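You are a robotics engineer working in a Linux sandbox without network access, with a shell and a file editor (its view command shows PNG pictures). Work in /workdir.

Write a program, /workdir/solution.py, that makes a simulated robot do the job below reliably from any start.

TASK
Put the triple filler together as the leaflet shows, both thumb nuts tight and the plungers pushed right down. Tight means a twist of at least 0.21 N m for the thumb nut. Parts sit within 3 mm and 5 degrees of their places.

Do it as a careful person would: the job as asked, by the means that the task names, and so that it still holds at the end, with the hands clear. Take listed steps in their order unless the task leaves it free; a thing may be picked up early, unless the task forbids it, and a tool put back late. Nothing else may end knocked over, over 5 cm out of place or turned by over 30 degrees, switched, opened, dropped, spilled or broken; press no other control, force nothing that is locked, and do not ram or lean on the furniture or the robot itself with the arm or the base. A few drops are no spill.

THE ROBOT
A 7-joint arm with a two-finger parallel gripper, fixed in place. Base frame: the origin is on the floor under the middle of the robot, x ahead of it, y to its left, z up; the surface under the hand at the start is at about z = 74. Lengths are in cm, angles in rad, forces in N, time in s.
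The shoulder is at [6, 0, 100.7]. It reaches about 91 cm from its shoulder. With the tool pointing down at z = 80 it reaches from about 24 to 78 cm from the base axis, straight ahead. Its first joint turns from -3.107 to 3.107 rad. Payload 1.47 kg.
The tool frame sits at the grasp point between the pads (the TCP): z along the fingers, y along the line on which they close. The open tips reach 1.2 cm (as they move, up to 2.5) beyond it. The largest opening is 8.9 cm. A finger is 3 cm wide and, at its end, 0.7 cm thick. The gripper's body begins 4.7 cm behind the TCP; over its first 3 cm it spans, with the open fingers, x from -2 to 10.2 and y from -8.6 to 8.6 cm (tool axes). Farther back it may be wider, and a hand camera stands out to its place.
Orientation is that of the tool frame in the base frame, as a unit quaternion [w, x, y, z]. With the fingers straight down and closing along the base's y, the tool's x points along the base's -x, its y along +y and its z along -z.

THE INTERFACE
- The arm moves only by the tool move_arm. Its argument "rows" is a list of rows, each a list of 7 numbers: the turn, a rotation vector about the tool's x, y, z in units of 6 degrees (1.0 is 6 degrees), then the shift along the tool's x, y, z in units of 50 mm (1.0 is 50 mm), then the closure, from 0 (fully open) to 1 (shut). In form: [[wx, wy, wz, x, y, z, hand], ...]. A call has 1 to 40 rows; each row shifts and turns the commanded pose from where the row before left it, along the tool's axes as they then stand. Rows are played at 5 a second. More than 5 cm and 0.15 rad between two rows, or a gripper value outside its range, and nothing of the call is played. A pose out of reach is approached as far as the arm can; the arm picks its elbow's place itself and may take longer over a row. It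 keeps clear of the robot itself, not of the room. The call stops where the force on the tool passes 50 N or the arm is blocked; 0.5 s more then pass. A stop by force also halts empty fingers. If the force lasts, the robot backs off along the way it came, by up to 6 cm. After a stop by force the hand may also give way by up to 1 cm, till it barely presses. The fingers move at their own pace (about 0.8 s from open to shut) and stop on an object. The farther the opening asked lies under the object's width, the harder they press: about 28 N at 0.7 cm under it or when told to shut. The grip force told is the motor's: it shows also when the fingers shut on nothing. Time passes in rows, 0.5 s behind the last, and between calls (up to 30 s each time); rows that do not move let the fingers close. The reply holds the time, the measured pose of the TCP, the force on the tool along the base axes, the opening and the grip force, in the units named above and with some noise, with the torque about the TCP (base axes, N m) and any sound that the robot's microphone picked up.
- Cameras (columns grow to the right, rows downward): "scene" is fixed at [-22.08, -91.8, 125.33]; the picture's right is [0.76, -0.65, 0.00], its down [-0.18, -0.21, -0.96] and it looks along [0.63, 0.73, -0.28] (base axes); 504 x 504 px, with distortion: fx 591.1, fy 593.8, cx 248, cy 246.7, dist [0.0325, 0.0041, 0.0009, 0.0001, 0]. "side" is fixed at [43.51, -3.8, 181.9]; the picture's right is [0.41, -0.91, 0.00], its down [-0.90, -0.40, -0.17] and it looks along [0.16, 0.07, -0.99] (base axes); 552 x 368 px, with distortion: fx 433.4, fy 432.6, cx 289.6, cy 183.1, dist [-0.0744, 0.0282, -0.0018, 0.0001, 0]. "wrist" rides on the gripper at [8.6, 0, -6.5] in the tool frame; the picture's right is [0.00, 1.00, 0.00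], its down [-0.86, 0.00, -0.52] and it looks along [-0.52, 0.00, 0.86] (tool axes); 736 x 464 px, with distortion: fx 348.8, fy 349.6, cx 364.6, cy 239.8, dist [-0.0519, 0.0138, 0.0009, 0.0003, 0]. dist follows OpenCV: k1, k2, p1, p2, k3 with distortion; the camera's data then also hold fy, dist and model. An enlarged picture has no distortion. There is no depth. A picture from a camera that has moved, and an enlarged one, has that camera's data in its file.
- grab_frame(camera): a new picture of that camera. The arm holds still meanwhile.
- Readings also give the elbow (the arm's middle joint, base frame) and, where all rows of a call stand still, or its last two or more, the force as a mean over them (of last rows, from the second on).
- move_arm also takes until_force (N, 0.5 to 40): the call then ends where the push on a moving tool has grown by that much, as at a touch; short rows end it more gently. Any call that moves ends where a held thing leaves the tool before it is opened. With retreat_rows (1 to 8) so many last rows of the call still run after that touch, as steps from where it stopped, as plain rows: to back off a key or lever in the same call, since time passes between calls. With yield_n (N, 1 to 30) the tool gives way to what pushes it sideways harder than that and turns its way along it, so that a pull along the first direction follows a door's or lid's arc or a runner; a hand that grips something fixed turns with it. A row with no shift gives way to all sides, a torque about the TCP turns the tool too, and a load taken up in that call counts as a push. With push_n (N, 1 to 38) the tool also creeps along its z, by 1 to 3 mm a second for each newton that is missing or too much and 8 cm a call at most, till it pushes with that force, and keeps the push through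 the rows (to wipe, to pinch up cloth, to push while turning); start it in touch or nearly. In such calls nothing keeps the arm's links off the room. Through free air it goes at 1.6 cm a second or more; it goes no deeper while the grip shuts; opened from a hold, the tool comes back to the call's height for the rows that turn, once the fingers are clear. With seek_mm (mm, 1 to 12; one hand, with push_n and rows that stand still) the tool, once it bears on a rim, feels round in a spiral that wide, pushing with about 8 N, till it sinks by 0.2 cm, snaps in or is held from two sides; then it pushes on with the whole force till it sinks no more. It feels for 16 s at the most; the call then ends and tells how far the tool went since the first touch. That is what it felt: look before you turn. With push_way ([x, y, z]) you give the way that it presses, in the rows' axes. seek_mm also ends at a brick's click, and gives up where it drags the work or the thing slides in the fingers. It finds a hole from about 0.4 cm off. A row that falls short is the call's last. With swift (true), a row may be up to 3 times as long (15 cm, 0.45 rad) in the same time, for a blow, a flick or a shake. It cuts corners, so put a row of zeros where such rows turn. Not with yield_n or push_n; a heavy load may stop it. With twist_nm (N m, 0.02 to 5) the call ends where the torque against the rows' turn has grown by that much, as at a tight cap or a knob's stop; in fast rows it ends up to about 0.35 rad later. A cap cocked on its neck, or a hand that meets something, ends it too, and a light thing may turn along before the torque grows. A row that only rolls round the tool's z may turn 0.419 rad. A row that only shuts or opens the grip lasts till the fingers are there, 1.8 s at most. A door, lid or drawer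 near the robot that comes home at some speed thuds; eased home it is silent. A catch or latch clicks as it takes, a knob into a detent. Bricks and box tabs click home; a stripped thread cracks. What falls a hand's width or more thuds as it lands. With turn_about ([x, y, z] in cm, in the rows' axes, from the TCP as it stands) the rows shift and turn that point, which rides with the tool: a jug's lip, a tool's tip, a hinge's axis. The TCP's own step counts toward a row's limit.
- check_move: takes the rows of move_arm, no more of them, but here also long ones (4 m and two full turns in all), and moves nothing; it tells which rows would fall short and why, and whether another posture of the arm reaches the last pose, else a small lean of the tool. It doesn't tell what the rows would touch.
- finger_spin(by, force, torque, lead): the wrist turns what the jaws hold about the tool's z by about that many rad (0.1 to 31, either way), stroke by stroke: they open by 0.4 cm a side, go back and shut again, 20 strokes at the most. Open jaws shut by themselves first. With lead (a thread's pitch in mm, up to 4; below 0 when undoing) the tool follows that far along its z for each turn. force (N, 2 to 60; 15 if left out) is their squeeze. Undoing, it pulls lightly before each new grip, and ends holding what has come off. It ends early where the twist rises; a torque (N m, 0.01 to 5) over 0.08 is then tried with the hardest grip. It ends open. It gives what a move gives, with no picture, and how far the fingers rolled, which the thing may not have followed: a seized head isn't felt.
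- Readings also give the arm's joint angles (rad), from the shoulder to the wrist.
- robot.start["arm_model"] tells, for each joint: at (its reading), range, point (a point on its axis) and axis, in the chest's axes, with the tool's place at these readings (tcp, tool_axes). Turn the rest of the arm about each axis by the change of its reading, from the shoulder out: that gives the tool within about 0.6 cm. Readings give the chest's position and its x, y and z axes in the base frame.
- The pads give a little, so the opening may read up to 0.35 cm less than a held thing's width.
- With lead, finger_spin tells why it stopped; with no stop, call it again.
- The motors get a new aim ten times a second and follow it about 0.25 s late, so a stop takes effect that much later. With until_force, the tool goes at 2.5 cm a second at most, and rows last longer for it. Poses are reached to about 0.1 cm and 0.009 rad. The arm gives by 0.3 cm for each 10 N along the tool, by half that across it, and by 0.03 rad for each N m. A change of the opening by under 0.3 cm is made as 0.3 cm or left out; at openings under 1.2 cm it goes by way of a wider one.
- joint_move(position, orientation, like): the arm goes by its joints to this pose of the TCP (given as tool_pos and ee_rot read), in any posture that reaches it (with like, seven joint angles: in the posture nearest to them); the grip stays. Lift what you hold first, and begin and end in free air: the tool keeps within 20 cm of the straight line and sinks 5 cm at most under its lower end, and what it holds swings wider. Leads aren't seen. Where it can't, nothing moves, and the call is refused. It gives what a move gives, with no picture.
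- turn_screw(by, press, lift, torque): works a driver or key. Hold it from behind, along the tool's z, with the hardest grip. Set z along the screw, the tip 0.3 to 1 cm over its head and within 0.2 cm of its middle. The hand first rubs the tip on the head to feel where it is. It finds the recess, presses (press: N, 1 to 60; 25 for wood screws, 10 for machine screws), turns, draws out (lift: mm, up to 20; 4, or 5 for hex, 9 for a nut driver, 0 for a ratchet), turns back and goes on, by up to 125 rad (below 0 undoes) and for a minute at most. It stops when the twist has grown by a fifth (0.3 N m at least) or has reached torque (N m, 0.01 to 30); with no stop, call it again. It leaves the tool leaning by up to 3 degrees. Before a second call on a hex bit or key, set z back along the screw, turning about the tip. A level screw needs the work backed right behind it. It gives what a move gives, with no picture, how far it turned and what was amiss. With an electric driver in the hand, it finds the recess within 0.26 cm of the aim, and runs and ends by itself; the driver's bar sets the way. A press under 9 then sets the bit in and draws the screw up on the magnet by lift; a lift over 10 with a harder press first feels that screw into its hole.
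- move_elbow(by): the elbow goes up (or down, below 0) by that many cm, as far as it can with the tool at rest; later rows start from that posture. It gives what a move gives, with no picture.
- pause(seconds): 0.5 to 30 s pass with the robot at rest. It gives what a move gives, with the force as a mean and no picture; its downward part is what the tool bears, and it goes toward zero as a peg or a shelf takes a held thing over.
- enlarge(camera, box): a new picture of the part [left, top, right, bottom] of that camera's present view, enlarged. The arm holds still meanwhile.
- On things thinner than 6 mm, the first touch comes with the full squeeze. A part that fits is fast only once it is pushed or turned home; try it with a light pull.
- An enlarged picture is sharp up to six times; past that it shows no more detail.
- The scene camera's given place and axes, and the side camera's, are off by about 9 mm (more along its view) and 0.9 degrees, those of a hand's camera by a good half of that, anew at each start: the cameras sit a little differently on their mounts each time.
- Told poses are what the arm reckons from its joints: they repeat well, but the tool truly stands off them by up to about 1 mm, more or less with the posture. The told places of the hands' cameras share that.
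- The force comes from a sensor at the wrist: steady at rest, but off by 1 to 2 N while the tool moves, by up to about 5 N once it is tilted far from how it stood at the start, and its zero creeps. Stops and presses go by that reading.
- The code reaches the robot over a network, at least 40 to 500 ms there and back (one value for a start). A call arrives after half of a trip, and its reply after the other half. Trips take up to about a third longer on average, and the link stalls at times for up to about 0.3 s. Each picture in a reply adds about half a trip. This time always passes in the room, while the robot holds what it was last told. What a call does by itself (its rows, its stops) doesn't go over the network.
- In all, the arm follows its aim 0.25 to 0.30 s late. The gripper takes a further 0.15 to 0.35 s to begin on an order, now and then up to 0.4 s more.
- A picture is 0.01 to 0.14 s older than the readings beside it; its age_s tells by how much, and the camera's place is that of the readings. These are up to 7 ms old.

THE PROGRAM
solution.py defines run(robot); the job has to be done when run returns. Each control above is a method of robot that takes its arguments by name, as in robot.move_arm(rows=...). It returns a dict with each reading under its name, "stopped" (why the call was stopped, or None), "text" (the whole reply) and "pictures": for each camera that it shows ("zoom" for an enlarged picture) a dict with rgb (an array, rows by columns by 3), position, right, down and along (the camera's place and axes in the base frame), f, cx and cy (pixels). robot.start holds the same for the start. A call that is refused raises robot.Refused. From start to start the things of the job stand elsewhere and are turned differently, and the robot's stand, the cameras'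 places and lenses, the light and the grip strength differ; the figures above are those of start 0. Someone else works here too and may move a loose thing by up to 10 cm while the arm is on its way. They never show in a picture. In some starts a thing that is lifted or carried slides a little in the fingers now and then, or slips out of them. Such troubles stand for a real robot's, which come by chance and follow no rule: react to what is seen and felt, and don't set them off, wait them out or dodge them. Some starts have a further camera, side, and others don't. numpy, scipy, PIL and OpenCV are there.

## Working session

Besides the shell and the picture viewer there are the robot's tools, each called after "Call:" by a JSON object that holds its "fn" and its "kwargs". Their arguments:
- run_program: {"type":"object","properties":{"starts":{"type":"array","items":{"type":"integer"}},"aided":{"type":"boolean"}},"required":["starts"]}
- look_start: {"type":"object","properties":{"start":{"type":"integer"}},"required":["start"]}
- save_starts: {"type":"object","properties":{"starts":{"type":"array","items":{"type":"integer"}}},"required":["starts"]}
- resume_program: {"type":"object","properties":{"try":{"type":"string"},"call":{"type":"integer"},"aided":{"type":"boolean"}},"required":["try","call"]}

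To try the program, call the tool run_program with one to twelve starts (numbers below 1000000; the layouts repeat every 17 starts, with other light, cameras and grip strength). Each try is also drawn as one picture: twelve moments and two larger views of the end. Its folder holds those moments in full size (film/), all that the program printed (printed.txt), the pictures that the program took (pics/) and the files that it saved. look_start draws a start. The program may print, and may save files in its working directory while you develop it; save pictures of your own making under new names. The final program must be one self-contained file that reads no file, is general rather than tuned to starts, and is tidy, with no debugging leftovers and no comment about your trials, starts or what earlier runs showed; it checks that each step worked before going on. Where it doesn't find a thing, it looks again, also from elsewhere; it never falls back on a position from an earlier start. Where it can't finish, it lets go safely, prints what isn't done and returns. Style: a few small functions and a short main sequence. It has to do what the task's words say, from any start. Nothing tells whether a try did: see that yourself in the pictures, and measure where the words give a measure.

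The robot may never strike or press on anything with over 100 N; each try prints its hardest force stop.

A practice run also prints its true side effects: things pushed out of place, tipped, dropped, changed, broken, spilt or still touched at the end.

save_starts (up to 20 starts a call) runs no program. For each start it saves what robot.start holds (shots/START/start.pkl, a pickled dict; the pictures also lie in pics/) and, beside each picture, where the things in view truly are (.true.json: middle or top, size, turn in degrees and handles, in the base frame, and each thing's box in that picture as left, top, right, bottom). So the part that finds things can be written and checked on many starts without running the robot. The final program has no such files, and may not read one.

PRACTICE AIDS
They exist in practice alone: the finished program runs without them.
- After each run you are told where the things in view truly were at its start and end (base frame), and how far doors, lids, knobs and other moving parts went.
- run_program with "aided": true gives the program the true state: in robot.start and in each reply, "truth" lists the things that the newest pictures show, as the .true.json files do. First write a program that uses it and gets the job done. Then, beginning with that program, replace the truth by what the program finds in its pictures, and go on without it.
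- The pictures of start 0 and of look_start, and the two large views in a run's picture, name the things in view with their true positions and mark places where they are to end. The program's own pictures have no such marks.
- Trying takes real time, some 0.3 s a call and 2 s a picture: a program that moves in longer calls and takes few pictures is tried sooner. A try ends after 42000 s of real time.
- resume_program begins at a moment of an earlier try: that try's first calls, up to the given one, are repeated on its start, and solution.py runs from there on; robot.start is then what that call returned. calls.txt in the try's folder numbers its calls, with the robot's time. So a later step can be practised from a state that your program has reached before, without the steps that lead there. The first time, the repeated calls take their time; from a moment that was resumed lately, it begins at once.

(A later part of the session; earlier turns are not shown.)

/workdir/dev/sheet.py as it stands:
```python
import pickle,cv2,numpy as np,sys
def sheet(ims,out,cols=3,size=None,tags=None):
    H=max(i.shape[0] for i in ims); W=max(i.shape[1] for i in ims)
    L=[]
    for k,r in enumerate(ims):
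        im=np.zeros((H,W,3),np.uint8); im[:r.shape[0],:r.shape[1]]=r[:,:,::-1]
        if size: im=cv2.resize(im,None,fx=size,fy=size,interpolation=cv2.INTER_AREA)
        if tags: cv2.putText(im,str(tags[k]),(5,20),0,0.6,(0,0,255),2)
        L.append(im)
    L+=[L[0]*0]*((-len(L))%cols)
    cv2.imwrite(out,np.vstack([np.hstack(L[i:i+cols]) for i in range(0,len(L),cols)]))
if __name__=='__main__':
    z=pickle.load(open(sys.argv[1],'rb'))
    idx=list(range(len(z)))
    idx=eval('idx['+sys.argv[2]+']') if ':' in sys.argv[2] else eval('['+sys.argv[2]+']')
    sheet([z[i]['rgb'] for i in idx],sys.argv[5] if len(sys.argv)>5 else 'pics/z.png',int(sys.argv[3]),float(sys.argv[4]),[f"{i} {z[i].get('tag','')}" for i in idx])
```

Call:
{"fn": "run_program", "kwargs": {"starts": [0,1,2,3,4,5,6,7,8], "aided": true}}

```text
start 0: the program ran to its end; ended at 38 s after 21 calls; force stops 0; side effects: none; picture: runs/006_start0/film.png
truly, at the start (base frame, cm): filler stand middle [51.6, 6.0, 81.1], turned -87.0 degrees; filler nozzle middle [65.9, -0.4, 76.0], turned 108.0 degrees; filler barrel middle [55.5, -12.1, 77.0], turned -31.0 degrees; filler plunger middle [55.5, 37.6, 78.2], turned -165.0 degrees; filler nozzle middle [78.1, 21.9, 76.0], turned -96.0 degrees; filler barrel middle [62.4, -7.9, 77.0], turned 117.0 degrees; filler plunger middle [53.1, 23.6, 78.2], turned -132.0 degrees; filler nozzle middle [66.3, 12.4, 76.0], turned 133.0 degrees; filler barrel middle [71.7, -11.6, 77.0], turned -2.0 degrees; filler plunger middle [69.2, 23.4, 78.8], turned -94.0 degrees; clamp plate middle [71.1, -27.3, 75.9], turned -89.0 degrees; thumb nut middle [77.5, 12.6, 74.7], turned 142.0 degrees; thumb nut middle [78.1, 5.2, 74.7], turned -44.0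 degrees; filler rack middle [66.2, 29.7, 75.7], turned -94.0 degrees
truly, at the end (base frame, cm): filler stand middle [51.6, 6.0, 81.1], turned -87.0 degrees; filler nozzle middle [65.9, -0.4, 76.0], turned 108.0 degrees; filler barrel middle [55.5, -12.1, 77.0], turned -31.0 degrees; filler plunger middle [55.5, 37.6, 78.2], turned -165.0 degrees; filler nozzle middle [78.1, 21.9, 76.0], turned -96.0 degrees; filler barrel middle [62.4, -7.9, 77.0], turned 117.0 degrees; filler plunger middle [53.1, 23.6, 78.2], turned -132.0 degrees; filler nozzle middle [66.3, 12.4, 76.0], turned 133.0 degrees; filler barrel middle [71.7, -11.6, 77.0], turned -2.0 degrees; filler plunger middle [69.2, 23.4, 78.8], turned -94.0 degrees; clamp plate middle [71.1, -27.3, 75.9], turned -89.0 degrees; thumb nut middle [77.5, 12.6, 74.7], turned 142.0 degrees; thumb nut middle [78.1, 5.2, 74.7], turned -44.0 degrees; filler rack middle [66.2, 29.7, 75.7], turned -94.0 degrees; leaflet middle [94.2, 1.0, 87.3], turned -91.0 degrees; plate rest middle [71.1, -27.3, 74.8], turned -89.0 degrees
jm 4.6 [ 56.61  28.01 107.8 ] F [0.3, -2.1, 0.2] T [0.27, 0.04, 0.19] w 8.88 0.0 None []
jm 9.5 [ 6.0600e+01 -1.0000e-02  1.0775e+02] F [0.4, -2.0, 0.0] T [0.26, 0.05, 0.18] w 8.88 0.0 None []
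jm 14.2 [ 56.6  -28.04 107.8 ] F [0.3, -2.3, -0.3] T [0.29, 0.01, 0.2] w 8.88 0.2 None []
jm 19.3 [47.49  5.51 98.95] F [0.3, -2.0, -0.3] T [0.27, 0.01, 0.17] w 8.88 0.2 None []
jm 23.8 [53.01 -0.76 98.13] F [-0.1, -0.2, -0.1] T [0.02, -0.01, 0.0] w 8.88 0.1 None []
jm 30.4 [51.18 12.9  98.22] F [-0.1, -0.3, -0.2] T [0.05, -0.01, 0.0] w 8.88 0.0 None []
jm 35.5 [60.32  7.1  97.44] F [-0.1, 0.2, 0.3] T [-0.04, -0.01, 0.0] w 8.88 0.1 None []

start 1: the program ran to its end; ended at 28 s after 21 calls; force stops 0; side effects: none; picture: runs/006_start1/film.png
truly, at the start (base frame, cm): filler stand middle [54.3, 5.8, 81.1], turned -103.0 degrees; filler nozzle middle [79.4, 43.7, 76.0], turned -98.0 degrees; filler barrel middle [76.3, -2.6, 77.0], turned 65.0 degrees; filler plunger middle [51.4, 39.0, 78.2], turned -135.0 degrees; filler nozzle middle [78.6, 34.7, 76.0], turned -128.0 degrees; filler barrel middle [57.3, -28.7, 77.0], turned -31.0 degrees; filler plunger middle [50.6, 27.2, 78.2], turned -12.0 degrees; filler nozzle middle [65.3, 48.6, 76.0], turned 128.0 degrees; filler barrel middle [55.5, -21.0, 77.0], turned 170.0 degrees; filler plunger middle [70.0, 26.0, 78.8], turned -90.0 degrees; clamp plate middle [71.1, -19.3, 75.9], turned -92.0 degrees; thumb nut middle [66.6, -3.6, 74.7], turned -99.0 degrees; thumb nut middle [66.0, 8.0, 74.7], turned 116.0 degrees
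truly, at the end (base frame, cm): filler stand middle [54.3, 5.8, 81.1], turned -103.0 degrees; filler nozzle middle [79.4, 43.7, 76.0], turned -98.0 degrees; filler barrel middle [76.3, -2.6, 77.0], turned 65.0 degrees; filler plunger middle [51.4, 39.0, 78.2], turned -135.0 degrees; filler nozzle middle [78.6, 34.7, 76.0], turned -128.0 degrees; filler barrel middle [57.3, -28.7, 77.0], turned -31.0 degrees; filler plunger middle [50.6, 27.2, 78.2], turned -12.0 degrees; filler nozzle middle [65.3, 48.6, 76.0], turned 128.0 degrees; filler barrel middle [55.5, -21.0, 77.0], turned 170.0 degrees; filler plunger middle [70.0, 26.0, 78.8], turned -90.0 degrees; clamp plate middle [71.1, -19.3, 75.9], turned -92.0 degrees; thumb nut middle [66.6, -3.6, 74.7], turned -99.0 degrees; thumb nut middle [66.0, 8.0, 74.7], turned 116.0 degrees; leaflet middle [91.1, 9.0, 87.3], turned -92.0 degrees; filler rack middle [66.5, 32.0, 75.7], turned -90.0 degrees; plate rest middle [71.1, -19.3, 74.8], turned -92.0 degrees
jm 3.9 [ 56.57  27.95 107.82] F [0.1, -0.7, -0.4] T [0.08, -0.02, 0.05] w 8.88 0.0 None []
jm 7.3 [ 6.0570e+01 -5.0000e-02  1.0782e+02] F [0.4, -0.4, -0.2] T [0.07, 0.04, 0.03] w 8.88 0.1 None []
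jm 10.6 [ 56.59 -28.02 107.8 ] F [0.2, -0.5, -0.3] T [0.07, 0.01, 0.04] w 8.88 0.1 None []
jm 14.4 [50.16  5.31 98.92] F [0.6, -0.4, -0.2] T [0.07, 0.05, 0.03] w 8.88 0.1 None []
jm 17.6 [55.57 -0.95 98.15] F [-0.1, 0.0, -0.2] T [0.0, -0.02, 0.01] w 8.88 0.2 None []
jm 22.8 [53.97 12.71 98.2 ] F [-0.1, 0.0, 0.0] T [0.02, -0.03, 0.0] w 8.88 0.0 None []
jm 26.4 [63.04  6.85 97.35] F [-0.1, 0.3, 0.0] T [-0.05, -0.02, 0.02] w 8.88 0.1 None []

start 2: the program crashed; ended at 27 s after 19 calls; force stops 0; side effects: none; picture: runs/006_start2/film.png
truly, at the start (base frame, cm): filler stand middle [64.5, 3.8, 81.1], turned -90.0 degrees; filler nozzle middle [81.5, 39.2, 76.0], turned 4.0 degrees; filler barrel middle [76.9, -8.0, 77.0], turned 138.0 degrees; filler plunger middle [61.1, 44.4, 78.2], turned 119.0 degrees; filler nozzle middle [49.3, 5.4, 76.0], turned 29.0 degrees; filler barrel middle [54.3, -1.5, 77.0], turned -38.0 degrees; filler plunger middle [58.3, 30.7, 78.8], turned -88.0 degrees; filler nozzle middle [48.5, 13.0, 76.0], turned -130.0 degrees; filler barrel middle [44.3, -16.0, 77.0], turned 46.0 degrees; filler plunger middle [58.5, 24.7, 78.8], turned -88.0 degrees; clamp plate middle [69.6, -23.6, 75.9], turned -97.0 degrees; thumb nut middle [72.8, 18.9, 74.7], turned -95.0 degrees; thumb nut middle [74.0, 6.3, 74.7], turned 163.0 degrees; filler rack middle [54.8, 30.6, 75.7], turned -88.0 degrees
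truly, at the end (base frame, cm): filler stand middle [64.5, 3.8, 81.1], turned -90.0 degrees; filler nozzle middle [81.5, 39.2, 76.0], turned 4.0 degrees; filler barrel middle [76.9, -8.0, 77.0], turned 138.0 degrees; filler plunger middle [61.1, 44.4, 78.2], turned 119.0 degrees; filler nozzle middle [49.3, 5.4, 76.0], turned 29.0 degrees; filler barrel middle [54.3, -1.5, 77.0], turned -38.0 degrees; filler plunger middle [58.3, 30.7, 78.8], turned -88.0 degrees; filler nozzle middle [48.5, 13.0, 76.0], turned -130.0 degrees; filler barrel middle [44.3, -16.0, 77.0], turned 46.0 degrees; filler plunger middle [58.5, 24.7, 78.8], turned -88.0 degrees; clamp plate middle [69.6, -23.6, 75.9], turned -97.0 degrees; thumb nut middle [72.8, 18.9, 74.7], turned -95.0 degrees; thumb nut middle [74.0, 6.3, 74.7], turned 163.0 degrees; filler rack middle [54.8, 30.6, 75.7], turned -88.0 degrees; leaflet middle [94.6, 2.9, 87.3], turned -89.0 degrees; plate rest middle [69.6, -23.6, 74.8], turned -97.0 degrees
jm 4.6 [ 56.55  27.99 107.77] F [0.4, 0.2, -0.1] T [-0.02, 0.04, -0.01] w 8.89 0.0 None []
jm 8.8 [6.0590e+01 8.0000e-02 1.0779e+02] F [0.3, 0.5, -0.4] T [-0.05, 0.01, -0.05] w 8.89 0.0 None []
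jm 12.2 [ 56.59 -27.96 107.76] F [0.2, 0.3, -0.4] T [-0.03, 0.01, -0.03] w 8.89 0.0 None []
jm 15.5 [60.33  3.73 98.94] F [0.1, 0.3, -0.3] T [-0.02, 0.0, -0.02] w 8.89 0.1 None []
jm 20.2 [65.41 -3.04 98.24] F [-0.1, 0.1, -0.1] T [-0.01, -0.01, 0.0] w 8.89 0.1 None []
jm 25.6 [64.55 10.67 98.25] F [0.0, -0.3, 0.1] T [0.06, 0.01, 0.0] w 8.89 0.0 None []
Traceback (most recent call last):
  File "solution.py", line 96, in run
    R=aim(az+yaw,tilt); eye(S-d*R@LOOK,az+yaw,tilt); a.note(robot.pause(seconds=.5)); a.wz(S,11,'stand')
                        ~~~^^^^^^^^^^^^^^^^^^^^^^^^
  File "solution.py", line 90, in eye
    a.jm(p,R,[float(az),0,0,1.7,0,1.2,float(az-yaw)])
    ~~~~^^^^^^^^^^^^^^^^^^^^^^^^^^^^^^^^^^^^^^^^^^^^^
  File "solution.py", line 64, in jm
    s.note(s.r.joint_move(position=list(map(float,p)),orientation=quat(R),like=like)); s.cp,s.cR=np.array(p,float),R; s.say('jm')
           ~~~~~~~~~~~~~~^^^^^^^^^^^^^^^^^^^^^^^^^^^^^^^^^^^^^^^^^^^^^^^^^^^^^^^^^^^
Refused: it found no way there; nothing moved

start 3: the program ran to its end; ended at 36 s after 21 calls; force stops 0; side effects: none; picture: runs/006_start3/film.png
truly, at the start (base frame, cm): filler stand middle [63.1, 2.8, 81.1], turned -92.0 degrees; filler nozzle middle [48.7, 19.2, 76.0], turned 42.0 degrees; filler barrel middle [46.1, 3.1, 77.0], turned 83.0 degrees; filler plunger middle [52.0, 33.1, 78.2], turned 41.0 degrees; filler nozzle middle [76.0, 13.8, 76.0], turned -122.0 degrees; filler barrel middle [51.6, -3.4, 77.0], turned 38.0 degrees; filler plunger middle [68.7, 26.1, 78.8], turned -88.0 degrees; filler nozzle middle [52.1, 7.6, 76.0], turned -112.0 degrees; filler barrel middle [48.6, -32.4, 77.0], turned -123.0 degrees; filler plunger middle [68.9, 20.1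, 78.8], turned -88.0 degrees; clamp plate middle [64.9, -24.8, 75.9], turned -80.0 degrees; thumb nut middle [77.2, -3.5, 74.7], turned -106.0 degrees; thumb nut middle [79.9, 5.3, 74.7], turned 3.0 degrees; plate rest middle [64.9, -24.8, 74.8], turned -80.0 degrees
truly, at the end (base frame, cm): filler stand middle [63.1, 2.8, 81.1], turned -92.0 degrees; filler nozzle middle [48.7, 19.2, 76.0], turned 42.0 degrees; filler barrel middle [46.1, 3.1, 77.0], turned 83.0 degrees; filler plunger middle [52.0, 33.1, 78.2], turned 41.0 degrees; filler nozzle middle [76.0, 13.8, 76.0], turned -122.0 degrees; filler barrel middle [51.6, -3.4, 77.0], turned 38.0 degrees; filler plunger middle [68.7, 26.1, 78.8], turned -88.0 degrees; filler nozzle middle [52.1, 7.6, 76.0], turned -112.0 degrees; filler barrel middle [48.6, -32.4, 77.0], turned -123.0 degrees; filler plunger middle [68.9, 20.1, 78.8], turned -88.0 degrees; clamp plate middle [64.9, -24.8, 75.9], turned -80.0 degrees; thumb nut middle [77.2, -3.5, 74.7], turned -106.0 degrees; thumb nut middle [79.9, 5.3, 74.7], turned 3.0 degrees; leaflet middle [94.7, -1.5, 87.3], turned -90.0 degrees; filler rack middle [65.2, 26.0, 75.7], turned -88.0 degrees; plate rest middle [64.9, -24.8, 74.8], turned -80.0 degrees
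jm 3.1 [ 56.53  28.07 107.77] F [-0.4, -0.3, -0.2] T [0.0, 0.0, 0.05] w 8.88 0.2 None []
jm 8.3 [ 60.57   0.13 107.79] F [-0.3, -0.1, -0.3] T [-0.04, -0.01, 0.04] w 8.88 0.0 None []
jm 12.6 [ 56.54 -27.97 107.77] F [-0.2, -0.4, -0.1] T [-0.02, 0.02, 0.05] w 8.88 0.1 None []
jm 17.6 [58.96  2.53 98.95] F [-0.4, -0.3, 0.0] T [-0.01, 0.0, 0.04] w 8.88 0.2 None []
jm 22.4 [63.98 -4.09 98.22] F [0.0, 0.1, -0.4] T [-0.01, -0.01, 0.0] w 8.88 0.0 None []
jm 29.4 [63.22  9.72 98.22] F [0.2, -0.1, -0.1] T [0.03, 0.02, 0.0] w 8.88 0.0 None []
jm 34.2 [71.87  3.18 97.49] F [-1.2, -0.3, 1.6] T [0.05, -0.12, -0.01] w 8.88 0.1 None []

start 4: the program ran to its end; ended at 31 s after 21 calls; force stops 0; side effects: none; picture: runs/006_start4/film.png
truly, at the start (base frame, cm): filler stand middle [54.6, 8.9, 81.1], turned 4.0 degrees; filler nozzle middle [77.9, 30.0, 76.0], turned -86.0 degrees; filler barrel middle [45.3, -6.1, 77.0], turned 89.0 degrees; filler plunger middle [49.2, 31.3, 78.2], turned -77.0 degrees; filler nozzle middle [73.3, 8.8, 76.0], turned 74.0 degrees; filler barrel middle [52.9, -9.7, 77.0], turned -42.0 degrees; filler plunger middle [46.7, 20.7, 78.2], turned 33.0 degrees; filler nozzle middle [71.5, 16.4, 76.0], turned 154.0 degrees; filler barrel middle [61.1, -5.7, 77.0], turned 126.0 degrees; filler plunger middle [70.0, 26.0, 78.8], turned -90.0 degrees; clamp plate middle [71.9, -25.3, 75.9], turned -91.0 degrees; thumb nut middle [74.2, 3.1, 74.7], turned -106.0 degrees; thumb nut middle [68.7, -3.1, 74.7], turned -17.0 degrees
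truly, at the end (base frame, cm): filler stand middle [54.6, 8.9, 81.1], turned 4.0 degrees; filler nozzle middle [77.9, 30.0, 76.0], turned -86.0 degrees; filler barrel middle [45.3, -6.1, 77.0], turned 89.0 degrees; filler plunger middle [49.2, 31.3, 78.2], turned -77.0 degrees; filler nozzle middle [73.3, 8.8, 76.0], turned 74.0 degrees; filler barrel middle [52.9, -9.7, 77.0], turned -42.0 degrees; filler plunger middle [46.7, 20.7, 78.2], turned 33.0 degrees; filler nozzle middle [71.5, 16.4, 76.0], turned 154.0 degrees; filler barrel middle [61.1, -5.7, 77.0], turned 126.0 degrees; filler plunger middle [70.0, 26.0, 78.8], turned -90.0 degrees; clamp plate middle [71.9, -25.3, 75.9], turned -91.0 degrees; thumb nut middle [74.2, 3.1, 74.7], turned -106.0 degrees; thumb nut middle [68.7, -3.1, 74.7], turned -17.0 degrees; filler rack middle [66.5, 32.0, 75.7], turned -90.0 degrees; leaflet middle [92.8, 3.4, 87.3], turned -87.0 degrees; plate rest middle [71.9, -25.3, 74.8], turned -91.0 degrees
jm 2.9 [ 56.57  28.01 107.78] F [-0.5, 0.0, 0.2] T [0.0, -0.05, 0.0] w 8.88 0.1 None []
jm 6.7 [ 6.0590e+01 -4.0000e-02  1.0775e+02] F [-0.2, 0.0, 0.4] T [-0.01, 0.0, 0.0] w 8.88 0.1 None []
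jm 10.5 [ 56.51 -28.03 107.78] F [-0.2, 0.1, 0.4] T [0.0, 0.0, 0.0] w 8.88 0.0 None []
jm 14.6 [50.45  8.17 98.93] F [-0.5, -0.1, 0.2] T [0.02, -0.05, 0.0] w 8.88 0.0 None []
jm 19.4 [56.32  2.2  98.16] F [-0.3, -0.3, 0.1] T [0.05, -0.05, 0.0] w 8.88 0.0 None []
jm 25.0 [53.81 15.76 98.23] F [-0.1, -0.1, 0.0] T [0.02, -0.01, 0.01] w 8.88 0.1 None []
jm 29.2 [63.26 10.44 97.42] F [-0.2, 0.0, 0.1] T [0.02, -0.03, 0.0] w 8.88 0.0 None []

start 5: the program ran to its end; ended at 32 s after 21 calls; force stops 0; side effects: none; picture: runs/006_start5/film.png
truly, at the start (base frame, cm): filler stand middle [52.4, -7.6, 81.1], turned 104.0 degrees; filler nozzle middle [75.5, 10.7, 76.0], turned 25.0 degrees; filler barrel middle [79.2, -25.4, 77.0], turned -177.0 degrees; filler plunger middle [70.3, 26.5, 78.2], turned 82.0 degrees; filler nozzle middle [81.9, 25.1, 76.0], turned -155.0 degrees; filler barrel middle [52.1, -40.9, 77.0], turned -64.0 degrees; filler plunger middle [58.6, 24.0, 78.8], turned -102.0 degrees; filler nozzle middle [64.3, -1.1, 76.0], turned -174.0 degrees; filler barrel middle [53.3, -26.0, 77.0], turned 152.0 degrees; filler plunger middle [59.9, 10.0, 78.2], turned 64.0 degrees; clamp plate middle [65.9, -28.2, 75.9], turned -87.0 degrees; thumb nut middle [79.6, -10.3, 74.7], turned -90.0 degrees; thumb nut middle [76.0, -15.1, 74.7], turned 71.0 degrees; filler rack middle [55.1, 24.7, 75.7], turned -102.0 degrees
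truly, at the end (base frame, cm): filler stand middle [52.4, -7.6, 81.1], turned 104.0 degrees; filler nozzle middle [75.5, 10.7, 76.0], turned 25.0 degrees; filler barrel middle [79.2, -25.4, 77.0], turned -177.0 degrees; filler plunger middle [70.3, 26.5, 78.2], turned 82.0 degrees; filler nozzle middle [81.9, 25.1, 76.0], turned -155.0 degrees; filler barrel middle [52.1, -40.9, 77.0], turned -64.0 degrees; filler plunger middle [58.6, 24.0, 78.8], turned -102.0 degrees; filler nozzle middle [64.3, -1.1, 76.0], turned -174.0 degrees; filler barrel middle [53.3, -26.0, 77.0], turned 152.0 degrees; filler plunger middle [59.9, 10.0, 78.2], turned 64.0 degrees; clamp plate middle [65.9, -28.2, 75.9], turned -87.0 degrees; thumb nut middle [79.6, -10.3, 74.7], turned -90.0 degrees; thumb nut middle [76.0, -15.1, 74.7], turned 71.0 degrees; plate rest middle [65.9, -28.2, 74.8], turned -87.0 degrees; leaflet middle [93.8, -1.9, 87.3], turned -89.0 degrees; filler rack middle [55.1, 24.7, 75.7], turned -102.0 degrees
jm 4.4 [ 56.62  27.99 107.84] F [-0.3, -0.6, 0.5] T [0.09, 0.01, 0.06] w 8.87 0.0 None []
jm 8.5 [ 60.57   0.13 107.83] F [0.3, -0.3, 0.0] T [0.04, 0.03, 0.02] w 8.87 0.0 None []
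jm 12.1 [ 56.58 -27.97 107.79] F [0.1, -0.3, 0.8] T [0.04, 0.08, 0.03] w 8.87 0.1 None []
jm 15.8 [48.26 -6.88 98.95] F [-0.2, -0.4, 0.4] T [0.07, 0.02, 0.03] w 8.87 0.1 None []
jm 21.1 [ 51.75 -14.51  98.19] F [0.1, -0.6, 0.0] T [0.09, 0.02, 0.0] w 8.87 0.1 None []
jm 26.5 [53.97 -0.86 98.17] F [-0.2, -0.3, -0.1] T [0.04, -0.03, 0.0] w 8.87 0.1 None []
jm 30.3 [61.03 -9.08 97.4 ] F [0.2, -0.4, -0.1] T [0.05, 0.02, 0.0] w 8.87 0.0 None []

start 6: the program crashed; ended at 26 s after 19 calls; force stops 0; side effects: none; picture: runs/006_start6/film.png
truly, at the start (base frame, cm): filler stand middle [63.8, -0.2, 81.1], turned -88.0 degrees; filler nozzle middle [52.2, 35.4, 76.0], turned -97.0 degrees; filler barrel middle [51.2, -7.5, 77.0], turned 148.0 degrees; filler plunger middle [59.3, 40.8, 78.2], turned -119.0 degrees; filler nozzle middle [81.8, 25.8, 76.0], turned -116.0 degrees; filler barrel middle [51.4, -27.0, 77.0], turned 39.0 degrees; filler plunger middle [67.8, 29.6, 78.8], turned -108.0 degrees; filler nozzle middle [50.6, 18.3, 76.0], turned -72.0 degrees; filler barrel middle [73.9, -10.8, 77.0], turned 139.0 degrees; filler plunger middle [58.9, 16.2, 78.2], turned 106.0 degrees; clamp plate middle [68.5, -28.1, 75.9], turned -79.0 degrees; thumb nut middle [76.4, 8.3, 74.7], turned 31.0 degrees; thumb nut middle [74.8, 2.3, 74.7], turned 136.0 degrees
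truly, at the end (base frame, cm): filler stand middle [63.8, -0.2, 81.1], turned -88.0 degrees; filler nozzle middle [52.2, 35.4, 76.0], turned -97.0 degrees; filler barrel middle [51.2, -7.5, 77.0], turned 148.0 degrees; filler plunger middle [59.3, 40.8, 78.2], turned -119.0 degrees; filler nozzle middle [81.8, 25.8, 76.0], turned -116.0 degrees; filler barrel middle [51.4, -27.0, 77.0], turned 39.0 degrees; filler plunger middle [67.8, 29.6, 78.8], turned -108.0 degrees; filler nozzle middle [50.6, 18.3, 76.0], turned -72.0 degrees; filler barrel middle [73.9, -10.8, 77.0], turned 139.0 degrees; filler plunger middle [58.9, 16.2, 78.2], turned 106.0 degrees; clamp plate middle [68.5, -28.1, 75.9], turned -79.0 degrees; thumb nut middle [76.4, 8.3, 74.7], turned 31.0 degrees; thumb nut middle [74.8, 2.3, 74.7], turned 136.0 degrees; filler rack middle [64.5, 30.7, 75.7], turned -108.0 degrees; leaflet middle [94.1, -1.8, 87.3], turned -87.0 degrees; plate rest middle [68.5, -28.1, 74.8], turned -79.0 degrees
jm 4.2 [ 56.58  27.98 107.8 ] F [-0.2, 0.1, -0.1] T [-0.01, -0.02, -0.01] w 8.88 0.1 None []
jm 7.4 [ 6.052e+01 -3.000e-02  1.078e+02] F [-0.2, 0.1, -0.1] T [-0.02, -0.02, -0.03] w 8.88 0.2 None []
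jm 10.6 [ 56.54 -28.04 107.75] F [-0.2, 0.0, -0.1] T [-0.03, -0.01, -0.01] w 8.88 0.1 None []
jm 14.4 [59.66 -0.28 98.9 ] F [-0.1, 0.2, 0.1] T [-0.03, 0.02, -0.02] w 8.88 0.0 None []
jm 18.9 [64.3  -7.06 98.18] F [0.0, 0.1, -0.1] T [-0.02, 0.0, 0.0] w 8.88 0.0 None []
jm 24.0 [64.28  6.71 98.15] F [-0.1, 0.0, 0.0] T [0.0, -0.01, -0.01] w 8.88 0.0 None []
Traceback (most recent call last):
  File "solution.py", line 96, in run
    R=aim(az+yaw,tilt); eye(S-d*R@LOOK,az+yaw,tilt); a.note(robot.pause(seconds=.5)); a.wz(S,11,'stand')
                        ~~~^^^^^^^^^^^^^^^^^^^^^^^^
  File "solution.py", line 90, in eye
    a.jm(p,R,[float(az),0,0,1.7,0,1.2,float(az-yaw)])
    ~~~~^^^^^^^^^^^^^^^^^^^^^^^^^^^^^^^^^^^^^^^^^^^^^
  File "solution.py", line 64, in jm
    s.note(s.r.joint_move(position=list(map(float,p)),orientation=quat(R),like=like)); s.cp,s.cR=np.array(p,float),R; s.say('jm')
           ~~~~~~~~~~~~~~^^^^^^^^^^^^^^^^^^^^^^^^^^^^^^^^^^^^^^^^^^^^^^^^^^^^^^^^^^^
Refused: it found no way there; nothing moved

start 7: the program ran to its end; ended at 34 s after 21 calls; force stops 0; side effects: none; picture: runs/006_start7/film.png
truly, at the start (base frame, cm): filler stand middle [51.2, -5.3, 81.1], turned 12.0 degrees; filler nozzle middle [78.0, 11.7, 76.0], turned -69.0 degrees; filler barrel middle [55.2, -22.6, 77.0], turned 73.0 degrees; filler plunger middle [51.0, 36.2, 78.2], turned 27.0 degrees; filler nozzle middle [77.8, 2.4, 76.0], turned -151.0 degrees; filler barrel middle [79.0, -14.0, 77.0], turned -156.0 degrees; filler plunger middle [52.1, 20.3, 78.2], turned 78.0 degrees; filler nozzle middle [49.0, 7.8, 76.0], turned 42.0 degrees; filler barrel middle [48.7, -29.9, 77.0], turned 168.0 degrees; filler plunger middle [60.1,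 14.3, 78.2], turned -105.0 degrees; clamp plate middle [66.7, -27.2, 75.9], turned -107.0 degrees; thumb nut middle [68.5, 1.5, 74.7], turned 169.0 degrees; thumb nut middle [74.8, -5.5, 74.7], turned 159.0 degrees; filler rack middle [66.5, 27.0, 75.7], turned -90.0 degrees
truly, at the end (base frame, cm): filler stand middle [51.2, -5.3, 81.1], turned 12.0 degrees; filler nozzle middle [78.0, 11.7, 76.0], turned -69.0 degrees; filler barrel middle [55.2, -22.6, 77.0], turned 73.0 degrees; filler plunger middle [51.0, 36.2, 78.2], turned 27.0 degrees; filler nozzle middle [77.8, 2.4, 76.0], turned -151.0 degrees; filler barrel middle [79.0, -14.0, 77.0], turned -156.0 degrees; filler plunger middle [52.1, 20.3, 78.2], turned 78.0 degrees; filler nozzle middle [49.0, 7.8, 76.0], turned 42.0 degrees; filler barrel middle [48.7, -29.9, 77.0], turned 168.0 degrees; filler plunger middle [60.1, 14.3, 78.2], turned -105.0 degrees; clamp plate middle [66.7, -27.2, 75.9], turned -107.0 degrees; thumb nut middle [68.5, 1.5, 74.7], turned 169.0 degrees; thumb nut middle [74.8, -5.5, 74.7], turned 159.0 degrees; plate rest middle [66.7, -27.2, 74.8], turned -107.0 degrees; leaflet middle [94.3, 0.7, 87.3], turned -89.0 degrees; filler rack middle [66.5, 27.0, 75.7], turned -90.0 degrees
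jm 4.7 [ 56.55  28.   107.8 ] F [0.2, -0.3, 0.4] T [0.04, 0.05, 0.02] w 8.87 0.0 None []
jm 8.7 [ 6.0530e+01 -1.0000e-02  1.0779e+02] F [0.2, 0.1, 0.6] T [0.0, 0.08, -0.02] w 8.87 0.0 None []
jm 12.8 [ 56.6  -28.04 107.83] F [0.3, -0.2, 0.2] T [0.03, 0.05, 0.01] w 8.87 0.1 None []
jm 17.1 [47.07 -4.81 98.89] F [0.0, 0.1, 0.4] T [0.0, 0.03, -0.01] w 8.87 0.1 None []
jm 22.1 [ 50.9  -12.16  98.16] F [-0.6, 0.2, 0.2] T [-0.02, -0.06, 0.0] w 8.87 0.1 None []
jm 27.9 [52.5   1.49 98.2 ] F [-0.3, -0.1, 0.1] T [0.02, -0.04, 0.0] w 8.87 0.1 None []
jm 32.2 [59.99 -6.37 97.38] F [-0.4, -0.2, 0.0] T [0.03, -0.05, 0.0] w 8.87 0.0 None []

start 8: the program ran to its end; ended at 27 s after 21 calls; force stops 0; side effects: none; picture: runs/006_start8/film.png
truly, at the start (base frame, cm): filler stand middle [54.2, -9.3, 81.1], turned 85.0 degrees; filler nozzle middle [64.7, 0.2, 76.0], turned -102.0 degrees; filler barrel middle [55.3, -29.0, 77.0], turned 139.0 degrees; filler plunger middle [52.5, 11.7, 78.2], turned 94.0 degrees; filler nozzle middle [73.5, -9.7, 76.0], turned 105.0 degrees; filler barrel middle [81.7, -41.1, 77.0], turned 177.0 degrees; filler plunger middle [72.8, 18.0, 78.8], turned -90.0 degrees; filler nozzle middle [80.3, 10.2, 76.0], turned 175.0 degrees; filler barrel middle [51.8, -43.0, 77.0], turned -170.0 degrees; filler plunger middle [70.8, 4.8, 78.2], turned -144.0 degrees; clamp plate middle [70.5, -37.5, 75.9], turned -84.0 degrees; thumb nut middle [71.9, -1.1, 74.7], turned -73.0 degrees; thumb nut middle [72.5, -18.1, 74.7], turned -40.0 degrees
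truly, at the end (base frame, cm): filler stand middle [54.2, -9.3, 81.1], turned 85.0 degrees; filler nozzle middle [64.7, 0.2, 76.0], turned -102.0 degrees; filler barrel middle [55.3, -29.0, 77.0], turned 139.0 degrees; filler plunger middle [52.5, 11.7, 78.2], turned 94.0 degrees; filler nozzle middle [73.5, -9.7, 76.0], turned 105.0 degrees; filler barrel middle [81.7, -41.1, 77.0], turned 177.0 degrees; filler plunger middle [72.8, 18.0, 78.8], turned -90.0 degrees; filler nozzle middle [80.3, 10.2, 76.0], turned 175.0 degrees; filler barrel middle [51.8, -43.0, 77.0], turned -170.0 degrees; filler plunger middle [70.8, 4.8, 78.2], turned -144.0 degrees; clamp plate middle [70.5, -37.5, 75.9], turned -84.0 degrees; thumb nut middle [71.9, -1.1, 74.7], turned -73.0 degrees; thumb nut middle [72.5, -18.1, 74.7], turned -40.0 degrees; leaflet middle [94.4, -10.6, 87.3], turned -90.0 degrees; plate rest middle [70.5, -37.5, 74.8], turned -84.0 degrees; filler rack middle [69.3, 18.0, 75.7], turned -90.0 degrees
jm 2.6 [ 56.54  28.04 107.76] F [0.5, 0.1, 0.0] T [0.0, 0.05, 0.0] w 8.88 0.0 None []
jm 5.8 [ 6.0570e+01 -2.0000e-02  1.0783e+02] F [0.3, -0.2, 0.3] T [0.01, 0.05, 0.02] w 8.88 0.0 None []
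jm 8.9 [ 56.57 -28.02 107.78] F [0.3, -0.7, -0.1] T [0.08, 0.03, 0.05] w 8.88 0.0 None []
jm 12.4 [50.08 -8.48 98.93] F [0.4, -0.3, -0.1] T [0.04, 0.05, 0.02] w 8.88 0.0 None []
jm 16.7 [ 53.36 -16.15  98.2 ] F [0.0, -0.4, 0.1] T [0.06, -0.01, 0.0] w 8.88 0.2 None []
jm 21.8 [56.   -2.65 98.18] F [0.2, -0.3, 0.0] T [0.05, 0.02, 0.01] w 8.88 0.1 None []
jm 25.4 [ 62.81 -11.03  97.41] F [-0.1, -0.2, -0.1] T [0.03, -0.03, 0.0] w 8.88 0.0 None []
```

```bash
cd /workdir; python3 - <<'EOF'
import sys; sys.path.insert(0,'dev')
import pickle
from sheet import sheet
ims=[];tags=[]
for s,idx in ((0,(0,1,2)),(1,(0,1,2)),(5,(0,1,2)),(8,(1,2,3)),(3,(1,4,6))):
    z=pickle.load(open(f'runs/006_start{s}/log.pkl','rb'))
    for i in idx: ims.append(z[i]['rgb']); tags.append((s,i))
sheet(ims,'pics/z.png',3,.85,tags)
EOF
```

```text
(no output)
```

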